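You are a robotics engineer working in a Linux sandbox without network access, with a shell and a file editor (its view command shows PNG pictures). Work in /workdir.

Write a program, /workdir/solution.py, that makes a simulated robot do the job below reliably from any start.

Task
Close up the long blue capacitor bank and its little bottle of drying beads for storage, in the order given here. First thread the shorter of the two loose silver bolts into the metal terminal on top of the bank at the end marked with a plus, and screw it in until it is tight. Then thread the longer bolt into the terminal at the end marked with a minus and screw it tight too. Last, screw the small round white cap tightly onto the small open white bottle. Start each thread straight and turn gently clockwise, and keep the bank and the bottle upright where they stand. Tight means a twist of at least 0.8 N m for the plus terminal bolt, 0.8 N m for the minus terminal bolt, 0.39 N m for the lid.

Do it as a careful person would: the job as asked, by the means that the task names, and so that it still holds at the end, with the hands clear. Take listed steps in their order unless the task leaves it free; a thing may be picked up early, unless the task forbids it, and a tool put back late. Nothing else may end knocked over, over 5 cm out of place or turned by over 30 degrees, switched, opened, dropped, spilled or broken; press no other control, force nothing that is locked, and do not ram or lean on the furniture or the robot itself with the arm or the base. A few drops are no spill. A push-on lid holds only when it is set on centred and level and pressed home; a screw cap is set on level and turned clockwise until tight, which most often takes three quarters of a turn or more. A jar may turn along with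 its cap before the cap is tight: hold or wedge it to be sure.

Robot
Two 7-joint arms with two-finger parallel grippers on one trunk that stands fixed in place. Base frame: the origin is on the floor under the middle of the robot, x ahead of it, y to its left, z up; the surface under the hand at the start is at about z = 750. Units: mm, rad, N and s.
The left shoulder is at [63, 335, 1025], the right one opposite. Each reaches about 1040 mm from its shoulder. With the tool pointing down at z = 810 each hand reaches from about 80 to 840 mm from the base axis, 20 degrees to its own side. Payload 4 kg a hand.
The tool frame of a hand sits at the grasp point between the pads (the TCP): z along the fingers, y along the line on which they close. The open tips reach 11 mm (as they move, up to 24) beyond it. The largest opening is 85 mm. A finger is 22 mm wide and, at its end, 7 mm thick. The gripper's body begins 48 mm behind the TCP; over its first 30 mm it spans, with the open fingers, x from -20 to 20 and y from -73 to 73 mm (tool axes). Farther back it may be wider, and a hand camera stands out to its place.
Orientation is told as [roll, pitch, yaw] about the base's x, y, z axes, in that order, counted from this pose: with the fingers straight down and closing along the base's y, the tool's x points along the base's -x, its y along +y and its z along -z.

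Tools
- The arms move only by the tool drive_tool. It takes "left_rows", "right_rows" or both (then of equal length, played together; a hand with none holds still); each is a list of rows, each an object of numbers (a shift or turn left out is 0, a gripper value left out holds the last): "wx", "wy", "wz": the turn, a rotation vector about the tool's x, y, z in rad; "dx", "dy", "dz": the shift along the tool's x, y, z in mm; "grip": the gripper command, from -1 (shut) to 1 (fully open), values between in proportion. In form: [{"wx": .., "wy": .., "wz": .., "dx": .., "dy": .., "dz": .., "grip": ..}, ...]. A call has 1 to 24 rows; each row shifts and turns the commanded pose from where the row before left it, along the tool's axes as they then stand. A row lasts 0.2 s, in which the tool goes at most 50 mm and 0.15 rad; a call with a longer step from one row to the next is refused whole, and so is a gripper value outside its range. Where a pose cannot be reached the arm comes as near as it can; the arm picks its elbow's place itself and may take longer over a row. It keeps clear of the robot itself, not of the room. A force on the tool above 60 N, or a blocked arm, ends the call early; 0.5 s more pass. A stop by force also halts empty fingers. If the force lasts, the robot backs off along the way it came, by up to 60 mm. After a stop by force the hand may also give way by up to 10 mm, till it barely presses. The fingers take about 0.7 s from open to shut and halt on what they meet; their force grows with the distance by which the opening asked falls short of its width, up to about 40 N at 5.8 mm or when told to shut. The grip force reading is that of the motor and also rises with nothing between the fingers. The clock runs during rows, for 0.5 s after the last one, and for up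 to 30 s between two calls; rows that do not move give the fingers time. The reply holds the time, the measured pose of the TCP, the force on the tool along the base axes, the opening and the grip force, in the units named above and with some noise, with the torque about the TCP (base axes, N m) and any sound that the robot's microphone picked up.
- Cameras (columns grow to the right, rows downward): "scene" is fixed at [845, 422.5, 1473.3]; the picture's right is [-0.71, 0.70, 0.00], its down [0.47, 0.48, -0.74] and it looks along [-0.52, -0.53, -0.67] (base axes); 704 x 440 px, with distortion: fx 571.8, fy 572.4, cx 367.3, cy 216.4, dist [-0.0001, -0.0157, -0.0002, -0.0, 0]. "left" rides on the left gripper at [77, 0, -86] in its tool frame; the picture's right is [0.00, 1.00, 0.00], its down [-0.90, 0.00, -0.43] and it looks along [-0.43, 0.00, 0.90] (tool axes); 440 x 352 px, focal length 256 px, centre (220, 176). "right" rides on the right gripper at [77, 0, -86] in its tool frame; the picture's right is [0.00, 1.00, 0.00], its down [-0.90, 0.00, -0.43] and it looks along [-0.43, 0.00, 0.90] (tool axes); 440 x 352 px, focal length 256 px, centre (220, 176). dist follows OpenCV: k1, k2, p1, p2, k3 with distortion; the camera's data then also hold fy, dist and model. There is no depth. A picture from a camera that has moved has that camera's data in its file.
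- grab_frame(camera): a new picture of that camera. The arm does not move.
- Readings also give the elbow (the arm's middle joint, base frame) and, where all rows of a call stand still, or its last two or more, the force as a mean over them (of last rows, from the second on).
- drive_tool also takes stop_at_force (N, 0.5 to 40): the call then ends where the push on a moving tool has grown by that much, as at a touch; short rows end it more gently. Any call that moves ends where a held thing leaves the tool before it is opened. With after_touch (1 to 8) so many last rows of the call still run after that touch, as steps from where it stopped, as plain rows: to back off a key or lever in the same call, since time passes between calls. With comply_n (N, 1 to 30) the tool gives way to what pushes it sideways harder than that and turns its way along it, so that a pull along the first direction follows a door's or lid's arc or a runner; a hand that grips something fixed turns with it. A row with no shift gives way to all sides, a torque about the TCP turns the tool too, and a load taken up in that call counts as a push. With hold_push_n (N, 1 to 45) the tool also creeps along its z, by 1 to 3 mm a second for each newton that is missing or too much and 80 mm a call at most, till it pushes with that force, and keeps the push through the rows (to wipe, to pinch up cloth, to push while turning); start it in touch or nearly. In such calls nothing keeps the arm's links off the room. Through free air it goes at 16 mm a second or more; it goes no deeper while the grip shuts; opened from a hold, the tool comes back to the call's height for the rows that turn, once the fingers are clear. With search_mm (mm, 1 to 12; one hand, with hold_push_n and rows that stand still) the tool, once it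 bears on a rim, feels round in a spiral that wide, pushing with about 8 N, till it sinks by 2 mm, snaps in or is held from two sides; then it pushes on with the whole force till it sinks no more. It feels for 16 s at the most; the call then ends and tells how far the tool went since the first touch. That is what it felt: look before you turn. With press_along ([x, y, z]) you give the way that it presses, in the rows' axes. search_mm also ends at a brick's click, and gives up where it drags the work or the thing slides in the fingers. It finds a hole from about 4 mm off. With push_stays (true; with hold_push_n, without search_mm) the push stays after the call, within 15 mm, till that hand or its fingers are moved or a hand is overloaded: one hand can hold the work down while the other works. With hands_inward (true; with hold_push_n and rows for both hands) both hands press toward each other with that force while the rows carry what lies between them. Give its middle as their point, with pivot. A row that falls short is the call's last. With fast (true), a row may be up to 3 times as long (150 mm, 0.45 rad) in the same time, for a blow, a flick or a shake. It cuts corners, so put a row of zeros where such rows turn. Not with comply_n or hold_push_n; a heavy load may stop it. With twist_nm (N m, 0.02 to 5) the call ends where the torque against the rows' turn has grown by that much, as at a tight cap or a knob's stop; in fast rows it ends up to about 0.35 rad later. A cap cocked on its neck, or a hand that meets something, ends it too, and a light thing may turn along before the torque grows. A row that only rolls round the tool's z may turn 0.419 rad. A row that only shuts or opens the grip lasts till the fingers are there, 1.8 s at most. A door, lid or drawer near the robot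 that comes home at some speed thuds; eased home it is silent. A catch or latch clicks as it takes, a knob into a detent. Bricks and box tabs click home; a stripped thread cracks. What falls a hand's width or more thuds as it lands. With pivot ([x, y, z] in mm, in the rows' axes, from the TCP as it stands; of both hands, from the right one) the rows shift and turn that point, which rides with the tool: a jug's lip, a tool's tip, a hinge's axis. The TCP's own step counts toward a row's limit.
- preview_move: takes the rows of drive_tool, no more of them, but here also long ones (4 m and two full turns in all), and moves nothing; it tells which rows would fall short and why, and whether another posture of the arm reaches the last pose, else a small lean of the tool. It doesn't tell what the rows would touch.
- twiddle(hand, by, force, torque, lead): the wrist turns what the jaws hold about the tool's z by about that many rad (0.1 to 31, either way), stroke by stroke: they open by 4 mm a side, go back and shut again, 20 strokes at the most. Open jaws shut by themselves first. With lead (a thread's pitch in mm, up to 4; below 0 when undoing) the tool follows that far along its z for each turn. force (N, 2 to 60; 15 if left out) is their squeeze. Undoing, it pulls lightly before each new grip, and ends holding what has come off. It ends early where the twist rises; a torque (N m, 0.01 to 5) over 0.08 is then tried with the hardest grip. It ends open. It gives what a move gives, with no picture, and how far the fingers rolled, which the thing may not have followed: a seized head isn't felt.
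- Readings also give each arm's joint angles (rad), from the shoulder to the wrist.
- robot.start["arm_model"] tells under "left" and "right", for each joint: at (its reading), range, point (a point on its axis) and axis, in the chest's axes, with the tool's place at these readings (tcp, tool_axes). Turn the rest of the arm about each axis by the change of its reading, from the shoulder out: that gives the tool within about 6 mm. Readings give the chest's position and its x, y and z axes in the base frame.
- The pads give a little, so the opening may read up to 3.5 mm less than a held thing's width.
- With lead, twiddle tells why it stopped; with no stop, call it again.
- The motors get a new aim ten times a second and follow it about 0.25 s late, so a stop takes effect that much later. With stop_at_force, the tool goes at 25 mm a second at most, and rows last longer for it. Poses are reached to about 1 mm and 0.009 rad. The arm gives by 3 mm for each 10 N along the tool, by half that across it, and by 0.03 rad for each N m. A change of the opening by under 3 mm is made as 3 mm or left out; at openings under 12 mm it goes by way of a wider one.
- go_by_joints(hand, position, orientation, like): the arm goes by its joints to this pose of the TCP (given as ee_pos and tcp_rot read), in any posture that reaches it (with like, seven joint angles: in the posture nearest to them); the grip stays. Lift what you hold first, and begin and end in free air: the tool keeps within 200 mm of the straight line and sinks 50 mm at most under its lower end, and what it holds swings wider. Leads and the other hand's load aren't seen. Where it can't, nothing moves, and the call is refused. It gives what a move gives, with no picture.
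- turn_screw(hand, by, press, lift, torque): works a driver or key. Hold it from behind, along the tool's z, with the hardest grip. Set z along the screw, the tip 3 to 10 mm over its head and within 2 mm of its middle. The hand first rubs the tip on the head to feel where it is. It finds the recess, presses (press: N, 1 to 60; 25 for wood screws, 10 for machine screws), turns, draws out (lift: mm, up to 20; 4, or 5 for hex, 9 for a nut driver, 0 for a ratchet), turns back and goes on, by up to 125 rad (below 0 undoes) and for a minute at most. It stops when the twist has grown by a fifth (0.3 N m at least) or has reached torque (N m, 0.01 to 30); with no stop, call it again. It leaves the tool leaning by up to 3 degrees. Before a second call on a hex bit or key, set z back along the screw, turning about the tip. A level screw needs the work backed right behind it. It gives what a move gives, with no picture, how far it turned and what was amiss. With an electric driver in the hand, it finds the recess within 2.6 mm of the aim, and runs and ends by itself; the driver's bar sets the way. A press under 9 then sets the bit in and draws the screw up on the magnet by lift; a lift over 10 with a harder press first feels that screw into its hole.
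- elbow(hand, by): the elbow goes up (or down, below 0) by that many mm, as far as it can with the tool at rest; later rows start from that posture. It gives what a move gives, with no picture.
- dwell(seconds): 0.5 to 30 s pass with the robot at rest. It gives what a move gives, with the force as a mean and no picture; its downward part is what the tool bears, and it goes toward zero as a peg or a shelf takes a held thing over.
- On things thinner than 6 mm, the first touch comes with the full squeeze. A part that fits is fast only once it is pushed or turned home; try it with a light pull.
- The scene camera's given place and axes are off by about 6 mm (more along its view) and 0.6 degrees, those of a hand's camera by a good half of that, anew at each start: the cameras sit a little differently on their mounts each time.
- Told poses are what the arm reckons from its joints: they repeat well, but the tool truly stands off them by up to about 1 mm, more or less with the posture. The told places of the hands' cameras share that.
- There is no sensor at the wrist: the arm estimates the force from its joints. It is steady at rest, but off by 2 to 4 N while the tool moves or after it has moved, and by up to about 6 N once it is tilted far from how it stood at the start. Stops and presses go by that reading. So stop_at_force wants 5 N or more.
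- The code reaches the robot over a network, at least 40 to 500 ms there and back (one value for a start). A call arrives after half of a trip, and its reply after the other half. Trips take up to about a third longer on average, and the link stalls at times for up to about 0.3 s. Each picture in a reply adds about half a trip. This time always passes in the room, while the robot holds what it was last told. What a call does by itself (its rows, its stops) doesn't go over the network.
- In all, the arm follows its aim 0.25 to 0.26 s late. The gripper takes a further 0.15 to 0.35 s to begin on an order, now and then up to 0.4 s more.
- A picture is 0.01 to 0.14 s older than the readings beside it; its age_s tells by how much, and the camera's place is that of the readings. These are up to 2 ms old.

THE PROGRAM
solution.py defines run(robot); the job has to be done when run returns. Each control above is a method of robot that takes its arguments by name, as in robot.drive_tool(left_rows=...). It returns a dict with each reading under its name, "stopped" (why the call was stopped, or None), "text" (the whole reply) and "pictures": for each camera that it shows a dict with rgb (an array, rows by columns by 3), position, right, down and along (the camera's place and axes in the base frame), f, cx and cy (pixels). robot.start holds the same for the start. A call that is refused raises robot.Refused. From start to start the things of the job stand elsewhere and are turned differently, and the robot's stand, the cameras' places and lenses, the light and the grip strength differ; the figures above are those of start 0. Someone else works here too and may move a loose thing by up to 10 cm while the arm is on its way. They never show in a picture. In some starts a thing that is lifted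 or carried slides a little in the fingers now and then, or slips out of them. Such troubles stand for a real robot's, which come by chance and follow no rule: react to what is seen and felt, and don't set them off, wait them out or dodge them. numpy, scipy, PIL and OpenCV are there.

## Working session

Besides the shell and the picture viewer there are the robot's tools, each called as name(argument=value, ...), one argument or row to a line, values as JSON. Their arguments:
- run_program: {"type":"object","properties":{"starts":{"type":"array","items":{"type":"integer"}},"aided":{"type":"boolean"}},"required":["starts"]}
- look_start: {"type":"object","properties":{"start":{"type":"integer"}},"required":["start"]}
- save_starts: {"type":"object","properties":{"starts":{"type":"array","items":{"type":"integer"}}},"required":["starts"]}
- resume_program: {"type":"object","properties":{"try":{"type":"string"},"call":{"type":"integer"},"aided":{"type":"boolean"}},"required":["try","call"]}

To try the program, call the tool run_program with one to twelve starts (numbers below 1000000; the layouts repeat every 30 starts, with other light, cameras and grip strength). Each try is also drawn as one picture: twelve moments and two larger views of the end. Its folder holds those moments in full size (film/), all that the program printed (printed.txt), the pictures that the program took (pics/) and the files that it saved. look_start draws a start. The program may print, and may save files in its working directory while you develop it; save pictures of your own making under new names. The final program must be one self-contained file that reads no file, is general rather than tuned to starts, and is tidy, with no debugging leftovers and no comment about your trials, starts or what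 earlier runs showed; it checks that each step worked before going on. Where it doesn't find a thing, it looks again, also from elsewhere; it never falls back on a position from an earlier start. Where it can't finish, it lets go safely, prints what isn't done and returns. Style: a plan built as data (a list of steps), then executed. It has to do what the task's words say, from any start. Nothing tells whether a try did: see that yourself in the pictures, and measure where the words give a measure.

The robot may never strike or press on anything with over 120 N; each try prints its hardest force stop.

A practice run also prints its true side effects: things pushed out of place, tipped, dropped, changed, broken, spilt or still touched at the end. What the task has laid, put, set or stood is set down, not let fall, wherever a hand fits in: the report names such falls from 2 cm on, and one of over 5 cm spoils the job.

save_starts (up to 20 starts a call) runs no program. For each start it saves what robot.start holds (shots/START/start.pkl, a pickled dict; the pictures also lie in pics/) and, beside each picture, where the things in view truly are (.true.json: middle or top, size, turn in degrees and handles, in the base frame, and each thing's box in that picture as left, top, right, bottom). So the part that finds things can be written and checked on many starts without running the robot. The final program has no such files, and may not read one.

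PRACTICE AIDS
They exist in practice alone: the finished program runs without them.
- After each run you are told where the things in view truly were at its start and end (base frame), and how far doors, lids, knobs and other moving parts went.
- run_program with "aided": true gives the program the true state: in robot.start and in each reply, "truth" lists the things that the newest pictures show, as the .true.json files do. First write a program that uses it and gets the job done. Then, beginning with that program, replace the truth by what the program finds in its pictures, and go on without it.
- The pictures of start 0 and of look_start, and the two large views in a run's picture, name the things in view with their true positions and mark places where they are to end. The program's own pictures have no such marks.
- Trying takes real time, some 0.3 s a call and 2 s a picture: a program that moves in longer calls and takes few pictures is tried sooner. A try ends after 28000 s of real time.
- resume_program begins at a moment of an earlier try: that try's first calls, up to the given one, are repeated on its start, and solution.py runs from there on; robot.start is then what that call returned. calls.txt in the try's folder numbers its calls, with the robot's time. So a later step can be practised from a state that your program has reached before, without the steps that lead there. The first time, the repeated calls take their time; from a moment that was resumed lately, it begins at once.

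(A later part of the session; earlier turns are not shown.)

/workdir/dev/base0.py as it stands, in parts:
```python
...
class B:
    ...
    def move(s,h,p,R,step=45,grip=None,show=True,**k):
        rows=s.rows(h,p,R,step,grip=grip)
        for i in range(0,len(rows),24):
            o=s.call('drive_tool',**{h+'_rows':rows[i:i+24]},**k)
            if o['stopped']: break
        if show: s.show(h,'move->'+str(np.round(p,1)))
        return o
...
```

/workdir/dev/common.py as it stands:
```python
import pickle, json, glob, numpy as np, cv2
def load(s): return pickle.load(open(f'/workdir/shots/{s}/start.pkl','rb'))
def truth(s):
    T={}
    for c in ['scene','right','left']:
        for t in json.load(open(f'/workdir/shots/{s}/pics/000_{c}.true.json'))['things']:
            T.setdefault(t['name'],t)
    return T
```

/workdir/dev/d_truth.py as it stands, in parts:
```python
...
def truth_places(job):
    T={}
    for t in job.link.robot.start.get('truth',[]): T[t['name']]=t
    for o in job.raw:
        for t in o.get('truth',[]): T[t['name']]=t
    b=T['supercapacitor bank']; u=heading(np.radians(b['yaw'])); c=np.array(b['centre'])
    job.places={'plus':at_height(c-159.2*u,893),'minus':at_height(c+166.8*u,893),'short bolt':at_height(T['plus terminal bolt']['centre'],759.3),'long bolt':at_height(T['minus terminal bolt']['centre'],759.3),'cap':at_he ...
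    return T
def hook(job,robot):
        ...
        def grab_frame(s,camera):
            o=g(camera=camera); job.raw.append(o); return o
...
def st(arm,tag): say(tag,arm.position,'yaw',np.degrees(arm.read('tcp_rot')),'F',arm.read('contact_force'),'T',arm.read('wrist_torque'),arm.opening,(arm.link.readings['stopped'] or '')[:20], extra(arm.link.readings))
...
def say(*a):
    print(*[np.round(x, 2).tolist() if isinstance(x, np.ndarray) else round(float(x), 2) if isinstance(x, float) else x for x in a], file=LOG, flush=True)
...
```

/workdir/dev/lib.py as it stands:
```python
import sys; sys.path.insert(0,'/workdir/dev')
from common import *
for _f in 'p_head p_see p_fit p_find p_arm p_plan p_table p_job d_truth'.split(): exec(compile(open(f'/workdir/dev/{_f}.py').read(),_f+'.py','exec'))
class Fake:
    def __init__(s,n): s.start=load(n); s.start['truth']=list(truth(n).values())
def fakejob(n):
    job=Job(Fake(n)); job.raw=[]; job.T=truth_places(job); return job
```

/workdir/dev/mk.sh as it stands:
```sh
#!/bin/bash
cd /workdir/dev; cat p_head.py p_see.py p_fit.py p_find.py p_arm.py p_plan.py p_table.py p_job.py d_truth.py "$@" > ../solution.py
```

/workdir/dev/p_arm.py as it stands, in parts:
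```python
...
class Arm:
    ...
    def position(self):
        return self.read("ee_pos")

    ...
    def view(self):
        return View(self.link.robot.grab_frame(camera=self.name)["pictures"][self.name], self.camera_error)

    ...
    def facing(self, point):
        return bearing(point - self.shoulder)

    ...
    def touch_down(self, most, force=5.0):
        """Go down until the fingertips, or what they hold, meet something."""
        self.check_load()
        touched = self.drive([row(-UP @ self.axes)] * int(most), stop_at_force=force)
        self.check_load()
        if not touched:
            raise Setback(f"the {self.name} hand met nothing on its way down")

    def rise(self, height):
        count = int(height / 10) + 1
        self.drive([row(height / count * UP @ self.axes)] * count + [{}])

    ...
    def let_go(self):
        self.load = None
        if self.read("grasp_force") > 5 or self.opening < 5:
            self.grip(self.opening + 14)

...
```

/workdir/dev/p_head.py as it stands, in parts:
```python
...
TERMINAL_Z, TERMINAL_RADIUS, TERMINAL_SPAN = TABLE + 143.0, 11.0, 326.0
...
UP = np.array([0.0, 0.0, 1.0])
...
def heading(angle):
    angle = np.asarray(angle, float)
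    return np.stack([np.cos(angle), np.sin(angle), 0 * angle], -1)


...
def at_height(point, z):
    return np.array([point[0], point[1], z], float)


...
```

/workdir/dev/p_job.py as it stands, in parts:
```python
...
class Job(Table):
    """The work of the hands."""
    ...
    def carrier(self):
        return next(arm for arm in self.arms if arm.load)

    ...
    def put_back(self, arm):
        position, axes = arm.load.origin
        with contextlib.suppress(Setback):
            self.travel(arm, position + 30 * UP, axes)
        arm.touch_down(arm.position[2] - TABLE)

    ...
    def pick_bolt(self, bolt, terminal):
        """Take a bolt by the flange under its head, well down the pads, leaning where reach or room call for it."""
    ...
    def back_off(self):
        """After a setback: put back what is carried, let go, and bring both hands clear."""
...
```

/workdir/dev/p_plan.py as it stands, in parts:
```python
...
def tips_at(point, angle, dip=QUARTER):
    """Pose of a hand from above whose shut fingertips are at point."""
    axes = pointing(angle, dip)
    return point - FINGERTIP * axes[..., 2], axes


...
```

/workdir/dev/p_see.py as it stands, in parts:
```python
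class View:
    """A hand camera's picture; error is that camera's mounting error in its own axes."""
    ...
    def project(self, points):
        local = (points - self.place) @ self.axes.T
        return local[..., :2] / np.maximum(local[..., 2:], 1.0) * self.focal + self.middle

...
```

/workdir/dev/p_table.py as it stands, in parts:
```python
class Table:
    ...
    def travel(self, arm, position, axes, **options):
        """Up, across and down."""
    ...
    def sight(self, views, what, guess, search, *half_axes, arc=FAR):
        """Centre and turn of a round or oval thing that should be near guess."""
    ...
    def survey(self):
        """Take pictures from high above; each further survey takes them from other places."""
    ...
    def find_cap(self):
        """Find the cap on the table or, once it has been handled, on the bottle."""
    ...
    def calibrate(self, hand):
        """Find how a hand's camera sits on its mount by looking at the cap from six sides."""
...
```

```bash
cd /workdir/dev; cat >> d_truth.py <<'EOF'

SHOTS=[]
def keep(job,arm,label,**more):
    o=job.link.robot.grab_frame(camera=arm.name); p=dict(o['pictures'][arm.name])
    p['png']=cv2.imencode('.png',np.asarray(p.pop('rgb')))[1]
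    T={t['name']:t for t in o.get('truth',[])}
    SHOTS.append(dict(label=label,picture=p,error=arm.camera_error,position=arm.position,axes=arm.axes,truth=T,arm=arm.name,centre=arm.load and arm.load.centre,**more))
    pickle.dump(SHOTS,open('data.pkl','wb'))
    return T
EOF
cat > e40.py <<'EOF'

def run(robot):
    job=Job(robot); hook(job,robot)
    job.survey(); job.find_cap(); job.calibrate('left'); job.calibrate('right'); T=truth_places(job)
    for bolt,term,tn in (('short bolt','plus','plus terminal bolt'),('long bolt','minus','minus terminal bolt')):
        try:
            job.pick_bolt(bolt,term); arm=job.carrier()
            def k(label):
                T=keep(job,arm,label,bolt=bolt,hole=job.places[term]); t=T.get(tn,{})
                st(arm,f"  {label} {t.get('centre')} tilt {t.get('tilt')} exp {np.round(arm.position+arm.axes@arm.load.centre,1) if arm.load else ''}")
            k('picked')
            hole, stroke = job.places[term], job.lean.stroke
            angle = arm.facing(hole) + stroke / 2
            hover, axes = tips_at(hole + (arm.hanging + 12) * UP - 25 * heading(angle), angle, job.lean.dip)
            job.travel(arm, hover, axes, within=1.5)
            job.places[term] = hole = job.sight([arm.view()], "terminal", hole, 14, TERMINAL_RADIUS)[0]
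            k('hover')
            aim = hole - axes @ arm.load.centre
            arm.move(at_height(aim, arm.position[2]), axes, within=0.7)
            k('above')
            arm.touch_down(48, force=7)
            k('touch')
            arm.rise(15)
            k('risen')
            job.put_back(arm)
            k('down')
            arm.let_go()
            k('let go')
            arm.rise(40)
            k('clear')
            job.places[bolt]=at_height(T[tn]['centre'],759.3)
        except Setback as e:
            say('SETBACK',e); job.back_off()
EOF
./mk.sh e40.py
```

```text
(no output)
```

run_program(
  starts=[121,123,133,127,122,142],
  aided=true,
)

```text
start 121: the program ran to its end; ended at 223 s after 124 calls; force stops 0; side effects: none; picture: runs/038_start121/film.png
truly, at the start (base frame, mm): supercapacitor bank middle [457.0, -52.0, 821.0], turned 93.0 degrees; silica gel bottle middle [455.0, 327.0, 782.0], turned 66.0 degrees; plus terminal bolt middle [380.0, -130.0, 776.0], turned 90.0 degrees; plus terminal nut middle [380.0, -130.0, 765.0], turned to 90.0 degrees (shut 0.0, open 7862.0); minus terminal bolt middle [380.0, 30.0, 784.0], turned 90.0 degrees; plus terminal washer middle [380.0, -130.0, 758.0], slid to -0.2 (shut 0.0, open 27.0); minus terminal nut middle [380.0, 30.0, 765.0], turned to 90.0 degrees (shut 0.0, open 12470.0); minus terminal washer middle [380.0, 30.0, 758.0], slid to -0.2 (shut 0.0, open 43.0); lid middle [370.0, 170.0, 756.0], turned 90.0 degrees
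truly, at the end (base frame, mm): supercapacitor bank middle [456.0, -51.0, 821.0], turned 93.0 degrees; silica gel bottle middle [455.0, 327.0, 782.0], turned 66.0 degrees; minus terminal bolt middle [381.0, 29.0, 784.0], turned 90.0 degrees; minus terminal nut middle [381.0, 29.0, 765.0], turned to 90.0 degrees (shut 0.0, open 12470.0); minus terminal washer middle [381.0, 29.0, 758.0], slid to -0.2 (shut 0.0, open 43.0); lid middle [370.0, 170.0, 756.0], turned 90.0 degrees; plus terminal bolt middle [379.0, -129.0, 776.0], turned 89.0 degrees; plus terminal nut middle [379.0, -129.0, 765.0], turned to 90.0 degrees (shut 0.0, open 7862.0); plus spring washer middle [379.0, -129.0, 761.0], slid to 0.3 (shut 0.0, open 28.0); plus terminal washer middle [379.0, -129.0, 758.0], slid to -0.2 (shut 0.0, open 27.0); black box lid middle [626.0, -534.0, 813.0], turned 105.0 degrees; insulating tape middle [620.0, 200.0, 759.0], turned 90.0 degrees; black storage box middle [626.0, -534.0, 789.0], turned 105.0 degrees; disc case lid middle [628.0, -540.0, 760.0], turned to -0.0 degrees (shut 0.0, open 175.0); clear disc case middle [628.0, -540.0, 754.0], turned 105.0 degrees; blank disc middle [713.0, -671.0, 811.0], turned -150.0 degrees
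truly, parts that move: plus terminal nut turns from 0 (shut) to 7862 (open) degrees: 90 at the start, 90 to 90 on the way, 90 at the end; plus terminal washer slides from 0 (shut) to 27 (open) mm: -0.2 at the start, -0.2 to -0.2 on the way, -0.2 at the end; minus terminal nut turns from 0 (shut) to 12470 (open) degrees: 90 at the start, 90 to 90 on the way, 90 at the end; minus terminal washer slides from 0 (shut) to 43 (open) mm: -0.2 at the start, -0.2 to -0.2 on the way, -0.2 at the end; disc case lid turns from 0 (shut) to 175 (open) degrees: -0 at the start, -0 to -0 on the way, -0 at the end; black probe-end clip lever turns from 0 (shut) to 38 (open) degrees: 3.1 at the start, 3.1 to 3.1 on the way, 3.1 at the end; red probe-end clip lever turns from 0 (shut) to 38 (open) degrees: 3.4 at the start, 3.4 to 3.4 on the way, 3.4 at the end; multimeter range dial turns from 0 (shut) to 180 (open) degrees: 54 at the start, 54 to 54 on the way, 54 at the end

start 123: the program ran to its end; ended at 215 s after 117 calls; force stops 0; side effects: none; picture: runs/038_start123/film.png
truly, at the start (base frame, mm): supercapacitor bank middle [652.0, -119.0, 821.0], turned 76.0 degrees; silica gel bottle middle [504.0, 385.0, 782.0], turned 168.0 degrees; minus terminal bolt middle [430.0, -20.0, 784.0], turned 90.0 degrees; plus terminal bolt middle [430.0, -180.0, 776.0], turned 90.0 degrees; minus terminal nut middle [430.0, -20.0, 765.0], turned to 90.0 degrees (shut 0.0, open 12470.0); plus terminal nut middle [430.0, -180.0, 765.0], turned to 90.0 degrees (shut 0.0, open 7862.0); minus terminal washer middle [430.0, -20.0, 758.0], slid to -0.2 (shut 0.0, open 43.0); plus terminal washer middle [430.0, -180.0, 758.0], slid to -0.2 (shut 0.0, open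 27.0); lid middle [420.0, 120.0, 756.0], turned 90.0 degrees
truly, at the end (base frame, mm): supercapacitor bank middle [651.0, -119.0, 821.0], turned 75.0 degrees; silica gel bottle middle [504.0, 385.0, 782.0], turned 168.0 degrees; minus terminal bolt middle [429.0, -19.0, 784.0], turned 90.0 degrees; minus terminal nut middle [429.0, -19.0, 765.0], turned to 90.0 degrees (shut 0.0, open 12470.0); minus spring washer middle [429.0, -19.0, 761.0], slid to 0.3 (shut 0.0, open 44.0); minus terminal washer middle [429.0, -19.0, 758.0], slid to -0.2 (shut 0.0, open 43.0); lid middle [420.0, 120.0, 756.0], turned 90.0 degrees; plus terminal bolt middle [430.0, -180.0, 776.0], turned 90.0 degrees; plus terminal nut middle [430.0, -180.0, 765.0], turned to 90.0 degrees (shut 0.0, open 7862.0); plus spring washer middle [430.0, -180.0, 761.0], slid to 0.3 (shut 0.0, open 28.0); plus terminal washer middle [430.0, -180.0, 758.0], slid to -0.2 (shut 0.0, open 27.0); insulating tape middle [670.0, 150.0, 759.0], turned 90.0 degrees; black box lid middle [676.0, -584.0, 813.0], turned 105.0 degrees; black storage box middle [676.0, -584.0, 789.0], turned 105.0 degrees; disc case lid middle [678.0, -590.0, 760.0], turned to -0.0 degrees (shut 0.0, open 175.0); clear disc case middle [678.0, -590.0, 754.0], turned 105.0 degrees
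truly, parts that move: minus terminal nut turns from 0 (shut) to 12470 (open) degrees: 90 at the start, 90 to 90 on the way, 90 at the end; plus terminal nut turns from 0 (shut) to 7862 (open) degrees: 90 at the start, 90 to 90 on the way, 90 at the end; minus terminal washer slides from 0 (shut) to 43 (open) mm: -0.2 at the start, -0.2 to -0.2 on the way, -0.2 at the end; plus terminal washer slides from 0 (shut) to 27 (open) mm: -0.2 at the start, -0.2 to -0.2 on the way, -0.2 at the end; disc case lid turns from 0 (shut) to 175 (open) degrees: -0 at the start, -0 to -0 on the way, -0 at the end; minus spring washer slides from 0 (shut) to 44 (open) mm: 0.3 at the start, 0.3 to 0.3 on the way, 0.3 at the end; plus spring washer slides from 0 (shut) to 28 (open) mm: 0.3 at the start, 0.3 to 0.3 on the way, 0.3 at the end; multimeter hold button slides from 0 (shut) to 2 (open) mm: -0 at the start, -0 to -0 on the way, -0 at the end

start 133: the program ran to its end; ended at 205 s after 121 calls; force stops 0; side effects: none; picture: runs/038_start133/film.png
truly, at the start (base frame, mm): supercapacitor bank middle [501.0, -180.0, 821.0], turned -1.0 degrees; silica gel bottle middle [306.0, 13.0, 782.0], turned -57.0 degrees; plus terminal bolt middle [380.0, -280.0, 776.0], turned 90.0 degrees; minus terminal bolt middle [380.0, -120.0, 784.0], turned 90.0 degrees; plus terminal washer middle [380.0, -280.0, 758.0], slid to -0.2 (shut 0.0, open 27.0); lid middle [370.0, 20.0, 756.0], turned 90.0 degrees; minus terminal nut middle [380.0, -120.0, 765.0], turned to 90.0 degrees (shut 0.0, open 12470.0); minus terminal washer middle [380.0, -120.0, 758.0], slid to -0.2 (shut 0.0, open 43.0)
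truly, at the end (base frame, mm): supercapacitor bank middle [501.0, -181.0, 821.0], turned -2.0 degrees; silica gel bottle middle [306.0, 13.0, 782.0], turned -57.0 degrees; minus terminal bolt middle [378.0, -120.0, 784.0], turned 89.0 degrees; minus terminal nut middle [378.0, -120.0, 765.0], turned to 90.0 degrees (shut 0.0, open 12470.0); minus terminal washer middle [378.0, -120.0, 758.0], slid to -0.2 (shut 0.0, open 43.0); lid middle [370.0, 20.0, 756.0], turned 90.0 degrees; plus terminal bolt middle [380.0, -280.0, 776.0], turned 91.0 degrees; insulating tape middle [620.0, 50.0, 759.0], turned 90.0 degrees; pen pot middle [595.0, 470.0, 799.0], turned 90.0 degrees; nine-volt battery middle [730.0, 15.0, 774.0], turned 100.0 degrees; round battery middle [715.0, 141.0, 757.0], turned 78.0 degrees; yellow duster middle [752.0, 437.0, 751.0], its own corners [[855.0, 337.0, 751.0], [854.0, 534.0, 751.0], [656.0, 534.0, 751.0], [657.0, 337.0, 752.0]], 100% lying open
truly, parts that move: plus terminal washer slides from 0 (shut) to 27 (open) mm: -0.2 at the start, -0.2 to -0.2 on the way, -0.2 at the end; minus terminal nut turns from 0 (shut) to 12470 (open) degrees: 90 at the start, 90 to 90 on the way, 90 at the end; minus terminal washer slides from 0 (shut) to 43 (open) mm: -0.2 at the start, -0.2 to -0.2 on the way, -0.2 at the end; disc case lid turns from 0 (shut) to 175 (open) degrees: -0 at the start, -0 to -0 on the way, -0 at the end; red probe-end clip lever turns from 0 (shut) to 38 (open) degrees: 3.4 at the start, 3.4 to 3.4 on the way, 3.4 at the end; black probe-end clip lever turns from 0 (shut) to 38 (open) degrees: 3.1 at the start, 3.1 to 3.1 on the way, 3.1 at the end; multimeter range dial turns from 0 (shut) to 180 (open) degrees: 54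 at the start, 54 to 54 on the way, 54 at the end; plus terminal nut turns from 0 (shut) to 7862 (open) degrees: 90 at the start, 90 to 90 on the way, 90 at the end

start 127: the program ran to its end; ended at 224 s after 121 calls; force stops 0; side effects: none; picture: runs/038_start127/film.png
truly, at the start (base frame, mm): supercapacitor bank middle [513.0, -166.0, 821.0], turned -176.0 degrees; silica gel bottle middle [303.0, 324.0, 782.0], turned 157.0 degrees; minus terminal bolt middle [380.0, -70.0, 784.0], turned 90.0 degrees; plus terminal bolt middle [380.0, -230.0, 776.0], turned 90.0 degrees; lid middle [370.0, 70.0, 756.0], turned 90.0 degrees; plus terminal nut middle [380.0, -230.0, 765.0], turned to 90.0 degrees (shut 0.0, open 7862.0); minus terminal nut middle [380.0, -70.0, 765.0], turned to 90.0 degrees (shut 0.0, open 12470.0); plus terminal washer middle [380.0, -230.0, 758.0], slid to -0.2 (shut 0.0, open 27.0); minus terminal washer middle [380.0, -70.0, 758.0], slid to -0.2 (shut 0.0, open 43.0); insulating tape middle [620.0, 100.0, 759.0], turned 90.0 degrees; steel parts dish middle [650.0, 295.0, 771.0], turned 90.0 degrees; nine-volt battery middle [718.0, 115.0, 774.0], turned 75.0 degrees; round battery middle [715.0, 191.0, 757.0], turned 78.0 degrees; nine-volt battery middle [730.0, 65.0, 774.0], turned 100.0 degrees
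truly, at the end (base frame, mm): supercapacitor bank middle [513.0, -167.0, 821.0], turned -177.0 degrees; silica gel bottle middle [303.0, 324.0, 782.0], turned 157.0 degrees; minus terminal bolt middle [381.0, -70.0, 784.0], turned 90.0 degrees; minus terminal nut middle [381.0, -70.0, 765.0], turned to 90.0 degrees (shut 0.0, open 12470.0); minus spring washer middle [381.0, -70.0, 761.0], slid to 0.3 (shut 0.0, open 44.0); minus terminal washer middle [381.0, -70.0, 758.0], slid to -0.2 (shut 0.0, open 43.0); lid middle [370.0, 70.0, 756.0], turned 90.0 degrees; plus terminal bolt middle [382.0, -230.0, 776.0], turned 89.0 degrees; plus terminal nut middle [382.0, -230.0, 765.0], turned to 90.0 degrees (shut 0.0, open 7862.0); plus terminal washer middle [382.0, -230.0, 758.0], slid to -0.2 (shut 0.0, open 27.0); pen pot middle [595.0, 520.0, 799.0], turned 90.0 degrees; insulating tape middle [620.0, 100.0, 759.0], turned 90.0 degrees; nine-volt battery middle [730.0, 65.0, 774.0], turned 100.0 degrees; nine-volt battery middle [718.0, 115.0, 774.0], turned 75.0 degrees; yellow duster middle [752.0, 487.0, 751.0], its own corners [[855.0, 387.0, 751.0], [854.0, 584.0, 751.0], [656.0, 584.0, 751.0], [657.0, 387.0, 752.0]], 100% lying open; round battery middle [715.0, 191.0, 757.0], turned 78.0 degrees
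truly, parts that move: plus terminal nut turns from 0 (shut) to 7862 (open) degrees: 90 at the start, 90 to 90 on the way, 90 at the end; minus terminal nut turns from 0 (shut) to 12470 (open) degrees: 90 at the start, 90 to 90 on the way, 90 at the end; plus terminal washer slides from 0 (shut) to 27 (open) mm: -0.2 at the start, -0.2 to -0.2 on the way, -0.2 at the end; minus terminal washer slides from 0 (shut) to 43 (open) mm: -0.2 at the start, -0.2 to -0.2 on the way, -0.2 at the end; multimeter range dial turns from 0 (shut) to 180 (open) degrees: 54 at the start, 54 to 54 on the way, 54 at the end; disc case lid turns from 0 (shut) to 175 (open) degrees: -0 at the start, -0 to -0 on the way, -0 at the end; red probe-end clip lever turns from 0 (shut) to 38 (open) degrees: 3.4 at the start, 3.4 to 3.4 on the way, 3.4 at the end; minus spring washer slides from 0 (shut) to 44 (open) mm: 0.3 at the start, 0.3 to 0.3 on the way, 0.3 at the end

start 122: the program ran to its end; ended at 206 s after 125 calls; force stops 0; side effects: none; picture: runs/038_start122/film.png
truly, at the start (base frame, mm): supercapacitor bank middle [536.0, -39.0, 821.0], turned -104.0 degrees; silica gel bottle middle [547.0, 227.0, 782.0], turned -113.0 degrees; lid middle [420.0, 170.0, 756.0], turned 90.0 degrees; plus terminal bolt middle [430.0, -130.0, 776.0], turned 90.0 degrees; minus terminal bolt middle [430.0, 30.0, 784.0], turned 90.0 degrees; plus terminal nut middle [430.0, -130.0, 765.0], turned to 90.0 degrees (shut 0.0, open 7862.0); minus terminal nut middle [430.0, 30.0, 765.0], turned to 90.0 degrees (shut 0.0, open 12470.0); plus terminal washer middle [430.0, -130.0, 758.0], slid to -0.2 (shut 0.0, open 27.0); minus terminal washer middle [430.0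, 30.0, 758.0], slid to -0.2 (shut 0.0, open 43.0); insulating tape middle [670.0, 200.0, 759.0], turned 90.0 degrees
truly, at the end (base frame, mm): supercapacitor bank middle [534.0, -38.0, 821.0], turned -104.0 degrees; silica gel bottle middle [547.0, 227.0, 782.0], turned -113.0 degrees; minus terminal bolt middle [431.0, 28.0, 784.0], turned 102.0 degrees; minus terminal nut middle [431.0, 28.0, 765.0], turned to 90.0 degrees (shut 0.0, open 12470.0); minus spring washer middle [431.0, 28.0, 761.0], slid to 0.3 (shut 0.0, open 44.0); minus terminal washer middle [431.0, 28.0, 758.0], slid to -0.2 (shut 0.0, open 43.0); lid middle [420.0, 170.0, 756.0], turned 90.0 degrees; plus terminal bolt middle [432.0, -130.0, 776.0], turned 95.0 degrees; plus terminal nut middle [432.0, -130.0, 765.0], turned to 90.0 degrees (shut 0.0, open 7862.0); plus spring washer middle [432.0, -130.0, 761.0], slid to 0.3 (shut 0.0, open 28.0); plus terminal washer middle [432.0, -130.0, 758.0], slid to -0.2 (shut 0.0, open 27.0); insulating tape middle [670.0, 200.0, 759.0], turned 90.0 degrees; pen pot middle [645.0, 620.0, 799.0], turned 90.0 degrees; nine-volt battery middle [780.0, 165.0, 774.0], turned 100.0 degrees; nine-volt battery middle [768.0, 215.0, 774.0], turned 75.0 degrees; steel parts dish middle [700.0, 395.0, 771.0], turned 90.0 degrees
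truly, parts that move: plus terminal nut turns from 0 (shut) to 7862 (open) degrees: 90 at the start, 90 to 90 on the way, 90 at the end; minus terminal nut turns from 0 (shut) to 12470 (open) degrees: 90 at the start, 90 to 90 on the way, 90 at the end; plus terminal washer slides from 0 (shut) to 27 (open) mm: -0.2 at the start, -0.2 to -0.2 on the way, -0.2 at the end; minus terminal washer slides from 0 (shut) to 43 (open) mm: -0.2 at the start, -0.2 to -0.2 on the way, -0.2 at the end; disc case lid turns from 0 (shut) to 175 (open) degrees: -0 at the start, -0 to -0 on the way, -0 at the end; black probe-end clip lever turns from 0 (shut) to 38 (open) degrees: 3.1 at the start, 3.1 to 3.1 on the way, 3.1 at the end; minus spring washer slides from 0 (shut) to 44 (open) mm: 0.3 at the start, 0.3 to 0.3 on the way, 0.3 at the end; plus spring washer slides from 0 (shut) to 28 (open) mm: 0.3 at the start, 0.3 to 0.3 on the way, 0.3 at the end

start 142: the program ran to its end; ended at 210 s after 127 calls; force stops 0; side effects: none; picture: runs/038_start142/film.png
truly, at the start (base frame, mm): supercapacitor bank middle [402.0, -132.0, 821.0], turned -95.0 degrees; silica gel bottle middle [399.0, 238.0, 782.0], turned 130.0 degrees; plus terminal bolt middle [330.0, -180.0, 776.0], turned 90.0 degrees; plus terminal nut middle [330.0, -180.0, 765.0], turned to 90.0 degrees (shut 0.0, open 7862.0); plus terminal washer middle [330.0, -180.0, 758.0], slid to -0.2 (shut 0.0, open 27.0); lid middle [320.0, 120.0, 756.0], turned 90.0 degrees; minus terminal bolt middle [330.0, -20.0, 784.0], turned 90.0 degrees; minus terminal nut middle [330.0, -20.0, 765.0], turned to 90.0 degrees (shut 0.0, open 12470.0); minus terminal washer middle [330.0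, -20.0, 758.0], slid to -0.2 (shut 0.0, open 43.0)
truly, at the end (base frame, mm): supercapacitor bank middle [399.0, -132.0, 821.0], turned -95.0 degrees; silica gel bottle middle [399.0, 238.0, 782.0], turned 130.0 degrees; minus terminal bolt middle [330.0, -21.0, 784.0], turned 89.0 degrees; minus terminal nut middle [330.0, -21.0, 765.0], turned to 90.0 degrees (shut 0.0, open 12470.0); minus spring washer middle [330.0, -21.0, 761.0], slid to 0.3 (shut 0.0, open 44.0); minus terminal washer middle [330.0, -21.0, 758.0], slid to -0.2 (shut 0.0, open 43.0); lid middle [320.0, 120.0, 756.0], turned 90.0 degrees; plus terminal bolt middle [329.0, -180.0, 776.0], turned 91.0 degrees; plus terminal nut middle [329.0, -180.0, 765.0], turned to 90.0 degrees (shut 0.0, open 7862.0); plus terminal washer middle [329.0, -180.0, 758.0], slid to -0.2 (shut 0.0, open 27.0); pen pot middle [545.0, 570.0, 799.0], turned 90.0 degrees; insulating tape middle [570.0, 150.0, 759.0], turned 90.0 degrees; steel parts dish middle [600.0, 345.0, 771.0], turned 90.0 degrees
truly, parts that move: plus terminal nut turns from 0 (shut) to 7862 (open) degrees: 90 at the start, 90 to 90 on the way, 90 at the end; plus terminal washer slides from 0 (shut) to 27 (open) mm: -0.2 at the start, -0.2 to -0.2 on the way, -0.2 at the end; minus terminal nut turns from 0 (shut) to 12470 (open) degrees: 90 at the start, 90 to 90 on the way, 90 at the end; minus terminal washer slides from 0 (shut) to 43 (open) mm: -0.2 at the start, -0.2 to -0.2 on the way, -0.2 at the end; disc case lid turns from 0 (shut) to 175 (open) degrees: -0 at the start, -0 to -0 on the way, -0 at the end; power strip switch turns from -11 (shut) to 11 (open) degrees: -11 at the start, -11 to -11 on the way, -11 at the end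; black probe-end clip lever turns from 0 (shut) to 38 (open) degrees: 3.1 at the start, 3.1 to 3.1 on the way, 3.1 at the end; red probe-end clip lever turns from 0 (shut) to 38 (open) degrees: 3.4 at the start, 3.4 to 3.4 on the way, 3.4 at the end
```

```bash
cd /workdir/runs; ls 038_start121; for s in 121 123 133 127 122 142; do echo "=== $s"; grep -E "pick |picked|hover|above|touch|risen|down|let go|clear|SETB|terminal" 038_start$s/log.txt | sed 's/ T \[[^]]*\]//; s/yaw \[[^]]*\]//' | cut -c1-170; done
```

```text
calls.txt
data.pkl
film
film.png
log.txt
pics
printed.txt
solution.py
trace.txt
=== 121
  pick short bolt right 0.91 angle -37.23 dip 64.22 24.0
  picked [380.0, -131.0, 800.0] tilt 1 exp [ 378.3 -129.9  783.9] [378.9, -129.4, 819.6]  F [-0.4, 1.4, 0.3] 16.8  []
  sight terminal [464.44, -210.92, 893.0] off [-0.89, 0.06] 0.0 1.0
  hover [458.0, -245.0, 952.0] tilt 1 exp [ 458.2 -245.5  935.4] [457.5, -245.4, 971.1]  F [-1.2, 2.8, 2.3] 16.8  []
  above [465.0, -211.0, 952.0] tilt 1 exp [ 465.1 -211.4  935.6] [464.2, -211.1, 971.3]  F [0.1, 0.8, 2.9] 16.8  []
  touch [464.0, -211.0, 919.0] tilt 0 exp [ 464.5 -211.   902.4] [463.7, -210.8, 938.1]  F [0.2, 1.2, 2.3] 16.8 stopped in row 11 (r []
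  risen [464.0, -211.0, 934.0] tilt 2 exp [ 464.9 -210.8  917.6] [463.9, -210.5, 953.3]  F [0.2, 1.4, 1.5] 16.8  []
  down [379.0, -129.0, 776.0] tilt 2 exp [ 378.4 -128.9  759.7] [379.0, -128.1, 795.4]  F [0.2, 1.6, 3.2] 16.8 stopped in row 9 (ri []
  let go [379.0, -129.0, 776.0] tilt 0 exp  [379.2, -128.1, 795.4]  F [0.3, 1.6, 2.8] 30.4  []
  clear [379.0, -129.0, 776.0] tilt 0 exp  [379.4, -128.4, 835.3]  F [0.4, 1.4, 0.7] 30.4  []
  pick long bolt left 1.0 angle -23.2 dip 64.22 24.0
  picked [380.0, 30.0, 809.0] tilt 0 exp [378.8  30.  784.1] [378.9, 29.7, 835.8]  F [3.6, 1.3, -0.9] 17.2  []
  sight terminal [447.08, 114.61, 893.0] off [-1.19, 0.04] 0.0 0.97
  hover [419.0, 97.0, 959.0] tilt 0 exp [418.2  96.4 934.9] [418.7, 96.7, 986.6]  F [3.8, 0.4, -1.8] 17.2  []
  above [448.0, 115.0, 960.0] tilt 1 exp [447.1 114.7 935.1] [447.6, 114.5, 986.8]  F [3.3, 0.2, -2.3] 17.2  []
  touch [448.0, 115.0, 927.0] tilt 0 exp [446.9 115.  902.3] [447.4, 114.8, 954.0]  F [3.0, -0.3, -0.2] 17.2 stopped in row 14 (l []
  risen [449.0, 115.0, 942.0] tilt 1 exp [447.2 115.1 917.8] [447.7, 114.9, 969.5]  F [2.6, 0.5, -0.6] 17.2  []
  down [381.0, 30.0, 784.0] tilt 1 exp [380.4  30.2 759.6] [380.4, 29.7, 811.3]  F [3.5, 0.3, -1.0] 17.2 stopped in row 9 (le []
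  let go [380.0, 29.0, 784.0] tilt 0 exp  [380.4, 29.8, 811.3]  F [3.3, 0.2, -1.1] 31.6  []
  clear [381.0, 29.0, 784.0] tilt 0 exp  [380.6, 29.7, 851.3]  F [2.3, 1.6, -1.1] 31.6  []
=== 123
  pick short bolt right 1.09 angle 22.85 dip 90.0 24.0
  picked [430.0, -180.0, 801.0] tilt 0 exp [ 429.  -180.4  784.6] [428.7, -180.7, 819.0]  F [1.4, -0.7, -0.9] 16.8  []
  sight terminal [611.96, -273.46, 893.0] off [-1.52, 0.01] 0.0 1.0
  hover [616.0, -297.0, 954.0] tilt 1 exp [ 616.6 -298.6  938. ] [616.9, -298.8, 972.4]  F [-0.4, 0.4, -1.8] 16.8  []
  above [612.0, -272.0, 954.0] tilt 1 exp [ 611.4 -273.3  938. ] [611.7, -273.5, 972.4]  F [2.0, -1.2, -0.8] 16.8  []
  touch [612.0, -273.0, 919.0] tilt 0 exp [ 611.8 -273.9  902.4] [612.1, -274.0, 936.8]  F [0.4, -2.6, 2.1] 16.8 stopped in row 13 (r []
  risen [612.0, -272.0, 933.0] tilt 0 exp [ 611.9 -273.4  916.5] [612.3, -273.7, 950.9]  F [0.6, -0.5, 1.1] 16.8  []
  down [430.0, -179.0, 776.0] tilt 1 exp [ 428.8 -179.6  759.6] [428.6, -179.9, 794.0]  F [0.8, -1.0, 1.9] 16.8 stopped in row 8 (ri []
  let go [430.0, -180.0, 776.0] tilt 0 exp  [428.6, -179.9, 794.0]  F [0.8, -1.0, 1.8] 30.5  []
  clear [430.0, -180.0, 776.0] tilt 0 exp  [428.5, -179.6, 834.3]  F [1.4, -1.7, -2.4] 30.5  []
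  pick long bolt left 1.06 angle -43.54 dip 81.41 24.0
  picked [430.0, -20.0, 809.0] tilt 0 exp [429.3 -20.8 784.7] [429.7, -20.8, 835.4]  F [-0.4, -0.7, -2.1] 16.8  []
  sight terminal [692.85, 42.64, 893.0] off [0.5, -0.2] 0.0 0.88
  hover [669.0, 26.0, 964.0] tilt 0 exp [669.7  26.4 938.8] [669.3, 26.5, 989.5]  F [1.7, -0.5, 1.7] 16.8  []
  above [693.0, 43.0, 964.0] tilt 0 exp [693.2  42.3 939.3] [693.2, 42.8, 990.0]  F [-0.6, -1.9, -0.8] 16.8  []
  touch [693.0, 43.0, 927.0] tilt 0 exp [693.4  42.4 902.3] [693.4, 42.9, 953.0]  F [0.3, -1.7, -0.7] 16.8 stopped in row 21 (l []
  risen [694.0, 43.0, 941.0] tilt 1 exp [694.4  43.4 916.2] [694.6, 43.8, 966.9]  F [0.6, -1.3, -1.3] 16.8  []
  down [429.0, -20.0, 784.0] tilt 0 exp [429.8 -20.1 759.5] [429.7, -20.1, 810.2]  F [1.0, -1.5, 0.9] 16.8 stopped in row 9 (le []
  let go [429.0, -19.0, 784.0] tilt 0 exp  [429.7, -20.1, 810.2]  F [1.0, -1.5, 0.7] 30.5  []
  clear [429.0, -19.0, 784.0] tilt 0 exp  [429.5, -19.8, 849.9]  F [0.8, -2.7, -1.8] 30.5  []
=== 133
  pick short bolt right 0.96 angle -51.43 dip 90.0 24.0
  picked [380.0, -280.0, 800.0] tilt 0 exp [ 380.1 -279.7  783.8] [380.1, -279.6, 819.1]  F [0.0, 0.1, 1.2] 16.5  []
  sight terminal [342.25, -176.36, 893.0] off [0.43, 0.86] 0.0 0.95
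  hover [354.0, -199.0, 955.0] tilt 0 exp [ 354.7 -199.   938.1] [354.5, -199.2, 973.4]  F [-0.5, -1.0, 0.8] 16.5  []
  above [342.0, -175.0, 955.0] tilt 0 exp [ 342.3 -175.8  938.1] [342.1, -175.9, 973.4]  F [-0.4, -0.5, 1.3] 16.5  []
  touch [342.0, -176.0, 919.0] tilt 0 exp [ 342.7 -175.7  902.1] [342.5, -175.8, 937.4]  F [-0.8, -0.4, 1.4] 16.8 stopped in row 16 (r []
  risen [343.0, -175.0, 934.0] tilt 1 exp [ 342.8 -175.5  917.7] [342.6, -175.6, 953.0]  F [-0.1, 0.5, 0.9] 16.8  []
  down [380.0, -280.0, 776.0] tilt 1 exp [ 379.6 -279.8  759.6] [379.6, -279.5, 794.9]  F [-1.2, -0.9, 1.9] 16.8 stopped in row 9 (ri []
  let go [380.0, -280.0, 776.0] tilt 0 exp  [379.7, -279.5, 794.9]  F [-0.9, -0.8, 1.6] 30.4  []
  clear [380.0, -280.0, 776.0] tilt 0 exp  [379.9, -279.7, 835.0]  F [-0.5, 0.8, 0.9] 30.4  []
  pick long bolt right 0.52 angle -86.63 dip 55.62 24.0
  picked [380.0, -120.0, 809.0] tilt 1 exp [ 379.8 -119.3  784.4] [379.3, -119.6, 835.8]  F [-1.7, -2.3, -0.7] 16.8  []
  sight terminal [667.54, -183.27, 893.0] off [-0.24, -0.36] 0.0 0.99
  hover [657.0, -219.0, 958.0] tilt 1 exp [ 656.3 -219.3  933.6] [657.4, -219.5, 985.0]  F [0.7, 0.7, 0.9] 16.8  []
  above [669.0, -183.0, 958.0] tilt 1 exp [ 668.1 -183.6  933.4] [668.9, -183.6, 984.8]  F [0.0, 0.9, 0.7] 16.8  []
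  touch [668.0, -184.0, 927.0] tilt 0 exp [ 667.1 -184.1  901.9] [667.9, -184.1, 953.3]  F [-1.2, 2.6, 0.7] 16.8 stopped in row 14 (r []
  risen [669.0, -186.0, 940.0] tilt 1 exp [ 667.1 -185.9  914.8] [667.9, -185.9, 966.2]  F [0.4, -0.4, 1.5] 16.8  []
  down [378.0, -119.0, 784.0] tilt 1 exp [ 379.6 -118.8  759.3] [378.6, -119.0, 810.7]  F [-0.7, -2.9, 0.4] 16.8 stopped in row 10 (r []
  let go [378.0, -120.0, 784.0] tilt 0 exp  [378.6, -119.0, 810.7]  F [-0.7, -3.0, 0.2] 30.4  []
  clear [378.0, -120.0, 784.0] tilt 0 exp  [378.8, -118.4, 850.9]  F [-2.2, -2.3, 0.1] 30.4  []
=== 127
  pick short bolt right 0.41 angle 98.23 dip 55.62 24.0
  picked [380.0, -230.0, 800.0] tilt 1 exp [ 380.6 -230.5  784. ] [381.0, -230.4, 819.7]  F [2.0, 0.0, -0.2] 16.7  []
  sight terminal [672.04, -156.9, 893.0] off [0.23, -2.0] 0.0 1.0
  hover [662.0, -191.0, 951.0] tilt 1 exp [ 661.9 -192.   934.3] [662.3, -192.0, 970.0]  F [2.5, 1.5, 0.9] 16.7  []
  above [672.0, -156.0, 951.0] tilt 1 exp [ 672.1 -156.2  934.2] [672.5, -156.4, 969.9]  F [1.8, 1.4, -0.1] 16.7  []
  touch [672.0, -157.0, 919.0] tilt 0 exp [ 671.8 -157.   902.5] [672.2, -157.2, 938.2]  F [2.3, 0.9, 0.9] 16.7 stopped in row 13 (r []
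  risen [672.0, -157.0, 934.0] tilt 0 exp [ 671.3 -157.9  917.3] [671.8, -158.2, 953.0]  F [2.6, -0.2, -0.6] 16.7  []
  down [382.0, -230.0, 776.0] tilt 1 exp [ 381.9 -231.   759.5] [382.3, -230.9, 795.2]  F [2.2, -0.4, 1.4] 16.7 stopped in row 9 (ri []
  let go [382.0, -230.0, 776.0] tilt 0 exp  [382.3, -230.8, 795.2]  F [2.0, -0.3, 1.0] 30.4  []
  clear [382.0, -230.0, 776.0] tilt 0 exp  [382.2, -231.5, 834.9]  F [1.4, 0.2, 0.1] 30.4  []
  pick long bolt right 1.0 angle 49.67 dip 90.0 24.0
  picked [380.0, -70.0, 809.0] tilt 1 exp [379.6 -70.2 784.4] [379.9, -70.6, 835.1]  F [1.1, 0.5, -0.4] 16.7  []
  sight terminal [347.4, -177.01, 893.0] off [0.79, 0.62] 0.0 1.0
  hover [356.0, -198.0, 963.0] tilt 1 exp [ 357.4 -199.2  938.3] [357.9, -199.3, 989.0]  F [1.2, 0.5, -0.1] 16.7  []
  above [346.0, -177.0, 963.0] tilt 1 exp [ 347.  -177.6  938.2] [347.6, -177.6, 988.9]  F [0.6, -0.3, -2.4] 16.7  []
  touch [346.0, -177.0, 927.0] tilt 0 exp [ 346.9 -177.6  902.3] [347.5, -177.6, 953.0]  F [0.5, 0.2, 0.0] 16.7 stopped in row 13 (r []
  risen [347.0, -176.0, 942.0] tilt 0 exp [ 347.3 -177.2  917.6] [347.8, -177.2, 968.3]  F [2.1, -0.3, -0.8] 16.7  []
  down [381.0, -70.0, 784.0] tilt 0 exp [380.4 -70.3 759.5] [380.5, -70.8, 810.2]  F [0.6, -0.6, 0.6] 16.7 stopped in row 9 (ri []
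  let go [381.0, -70.0, 784.0] tilt 0 exp  [380.5, -70.8, 810.2]  F [0.6, -0.5, 0.4] 30.4  []
  clear [381.0, -70.0, 784.0] tilt 0 exp  [379.7, -71.1, 850.3]  F [1.1, -1.5, -1.1] 30.4  []
=== 122
  pick short bolt left 1.04 angle -51.28 dip 55.62 24.0
  picked [430.0, -130.0, 801.0] tilt 1 exp [ 428.8 -128.2  784.3] [428.9, -128.4, 819.3]  F [-0.8, -2.1, 0.2] 16.8  []
  sight terminal [573.55, 115.3, 893.0] off [-0.97, -0.17] 0.0 0.88
  hover [545.0, 92.0, 951.0] tilt 1 exp [543.7  91.8 934.3] [544.1, 92.2, 969.3]  F [-1.8, -1.9, -0.5] 16.8  []
  above [575.0, 116.0, 951.0] tilt 1 exp [573.1 115.1 934.6] [573.3, 115.3, 969.6]  F [-0.3, -2.0, -1.6] 16.8  []
  touch [574.0, 115.0, 919.0] tilt 0 exp [572.9 114.2 902.7] [573.1, 114.4, 937.7]  F [0.0, -2.2, 1.4] 16.8 stopped in row 13 (l []
  risen [574.0, 115.0, 934.0] tilt 1 exp [572.6 114.1 918.3] [572.8, 114.5, 953.3]  F [-1.2, -1.6, 0.1] 16.8  []
  down [431.0, -129.0, 776.0] tilt 2 exp [ 429.1 -127.2  762.6] [429.5, -127.5, 797.6]  F [0.1, -1.9, 1.6] 16.8 stopped in row 8 (le []
  let go [432.0, -130.0, 776.0] tilt 0 exp  [429.5, -127.5, 797.6]  F [0.2, -2.1, 1.2] 30.4  []
  clear [432.0, -130.0, 776.0] tilt 0 exp  [429.5, -127.0, 838.0]  F [-0.7, -1.4, 0.8] 30.4  []
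  pick long bolt right 0.97 angle 44.8 dip 90.0 24.0
  picked [430.0, 31.0, 809.0] tilt 0 exp [429.3  30.2 784.9] [429.7, 30.2, 835.9]  F [-0.2, -1.1, -2.3] 16.8  []
  sight terminal [496.15, -200.28, 893.0] off [0.5, 0.57] 0.0 1.0
  hover [503.0, -226.0, 962.0] tilt 1 exp [ 502.  -226.2  937.7] [502.5, -225.3, 988.7]  F [-0.5, 0.0, -0.8] 16.8  []
  above [497.0, -200.0, 962.0] tilt 1 exp [ 496.1 -200.6  937.5] [496.4, -200.1, 988.5]  F [0.2, 0.4, -1.2] 16.8  []
  touch [497.0, -201.0, 927.0] tilt 0 exp [ 496.  -201.4  902.7] [496.3, -200.9, 953.7]  F [-0.3, -0.3, 0.3] 16.8 stopped in row 12 (r []
  risen [497.0, -200.0, 942.0] tilt 0 exp [ 495.9 -200.1  917.7] [496.2, -199.6, 968.7]  F [-1.2, -0.2, -0.8] 16.8  []
  down [431.0, 29.0, 784.0] tilt 1 exp [429.6  28.5 759.5] [430.2, 28.7, 810.5]  F [0.6, -0.5, 0.6] 16.8 stopped in row 10 (r []
  let go [431.0, 28.0, 784.0] tilt 0 exp  [430.2, 28.7, 810.5]  F [0.7, -0.5, 0.2] 30.4  []
  clear [431.0, 28.0, 784.0] tilt 0 exp  [429.7, 29.1, 850.5]  F [1.0, -0.9, -0.6] 30.4  []
=== 142
  pick short bolt left 0.95 angle -22.52 dip 55.62 24.0
  picked [330.0, -180.0, 801.0] tilt 2 exp [ 328.7 -180.1  784.4] [328.4, -181.0, 819.9]  F [1.2, 2.2, 0.0] 17.1  []
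  sight terminal [416.08, 25.27, 893.0] off [0.2, -1.32] 0.0 0.9
  hover [380.0, 15.0, 950.0] tilt 2 exp [378.9  14.7 933.6] [379.3, 13.9, 969.1]  F [0.5, 3.3, -0.3] 17.1  []
  above [417.0, 26.0, 951.0] tilt 2 exp [416.4  25.3 934.2] [416.8, 24.6, 969.7]  F [1.6, 2.6, -0.5] 17.1  []
  touch [417.0, 26.0, 919.0] tilt 0 exp [414.8  25.9 902.3] [415.3, 25.1, 937.8]  F [0.5, 4.7, 1.1] 17.1 stopped in row 12 (l []
  risen [416.0, 24.0, 934.0] tilt 1 exp [415.   24.4 917.8] [415.4, 23.7, 953.3]  F [0.2, 1.1, -0.1] 17.1  []
  down [329.0, -181.0, 776.0] tilt 1 exp [ 328.2 -179.5  759.7] [327.9, -180.5, 795.2]  F [0.9, 3.4, 1.5] 17.1 stopped in row 11 (l []
  let go [329.0, -180.0, 776.0] tilt 0 exp  [327.8, -180.5, 795.2]  F [0.6, 3.5, 1.2] 31.5  []
  clear [329.0, -180.0, 776.0] tilt 0 exp  [327.3, -180.2, 835.5]  F [0.8, 3.1, 0.2] 31.5  []
  pick long bolt right 0.96 angle 29.28 dip 72.81 24.0
  picked [330.0, -19.0, 809.0] tilt 1 exp [330.8 -20.  784.9] [330.7, -20.0, 835.8]  F [-0.5, -1.6, -2.7] 16.8  []
  sight terminal [387.52, -298.92, 893.0] off [0.06, -0.76] 0.0 0.97
  hover [375.0, -326.0, 962.0] tilt 0 exp [ 375.6 -327.4  937.2] [375.2, -327.4, 988.1]  F [-1.2, 1.0, 0.1] 16.8  []
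  above [387.0, -298.0, 962.0] tilt 0 exp [ 387.7 -298.5  937.6] [387.3, -298.5, 988.5]  F [0.6, -1.3, -2.2] 16.8  []
  touch [387.0, -299.0, 927.0] tilt 0 exp [ 387.6 -298.8  902.4] [387.2, -298.8, 953.3]  F [-0.4, 1.1, 0.1] 16.8 stopped in row 11 (r []
  risen [388.0, -298.0, 942.0] tilt 1 exp [ 388.1 -298.1  917.5] [387.7, -298.1, 968.4]  F [-0.8, 0.4, -2.9] 16.8  []
  down [330.0, -21.0, 784.0] tilt 1 exp [330.7 -20.7 759.4] [330.6, -20.7, 810.3]  F [-0.5, 0.6, 1.2] 16.8 stopped in row 8 (ri []
  let go [330.0, -22.0, 784.0] tilt 1 exp  [330.7, -20.6, 810.3]  F [-0.3, 0.6, 1.0] 30.3  []
  clear [330.0, -21.0, 784.0] tilt 0 exp  [330.3, -21.1, 850.0]  F [0.0, 0.8, -3.0] 30.3  []
```

```bash
cd /workdir/dev; cat > v40.py <<'EOF'
from lib import *
import sys
def shots(run,s):
    D=pickle.load(open(f'/workdir/runs/{run}_start{s}/data.pkl','rb'))
    for d in D: d['picture']['rgb']=cv2.imdecode(d['picture']['png'],1); d['view']=View(d['picture'],d['error'])
    return D
if __name__=='__main__':
    rows=[]
    for s in (121,123,133,127,122,142):
        r=[]
        for d in shots('038',s):
            if d['label'] in ('hover','touch'):
                w=d['position']+d['axes']@d['centre']; u,v=d['view'].project(w).round().astype(int)
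                im=np.pad(d['picture']['rgb'],((80,80),(80,80),(0,0)))[v+80-50:v+80+50,u+80-50:u+80+50]
                r.append(cv2.resize(im,None,fx=2.4,fy=2.4,interpolation=cv2.INTER_CUBIC))
        rows.append(np.vstack(r))
    cv2.imwrite('/tmp/a.png',np.hstack(rows)[...,::-1])
EOF
python v40.py
```

```text
(no output)
```

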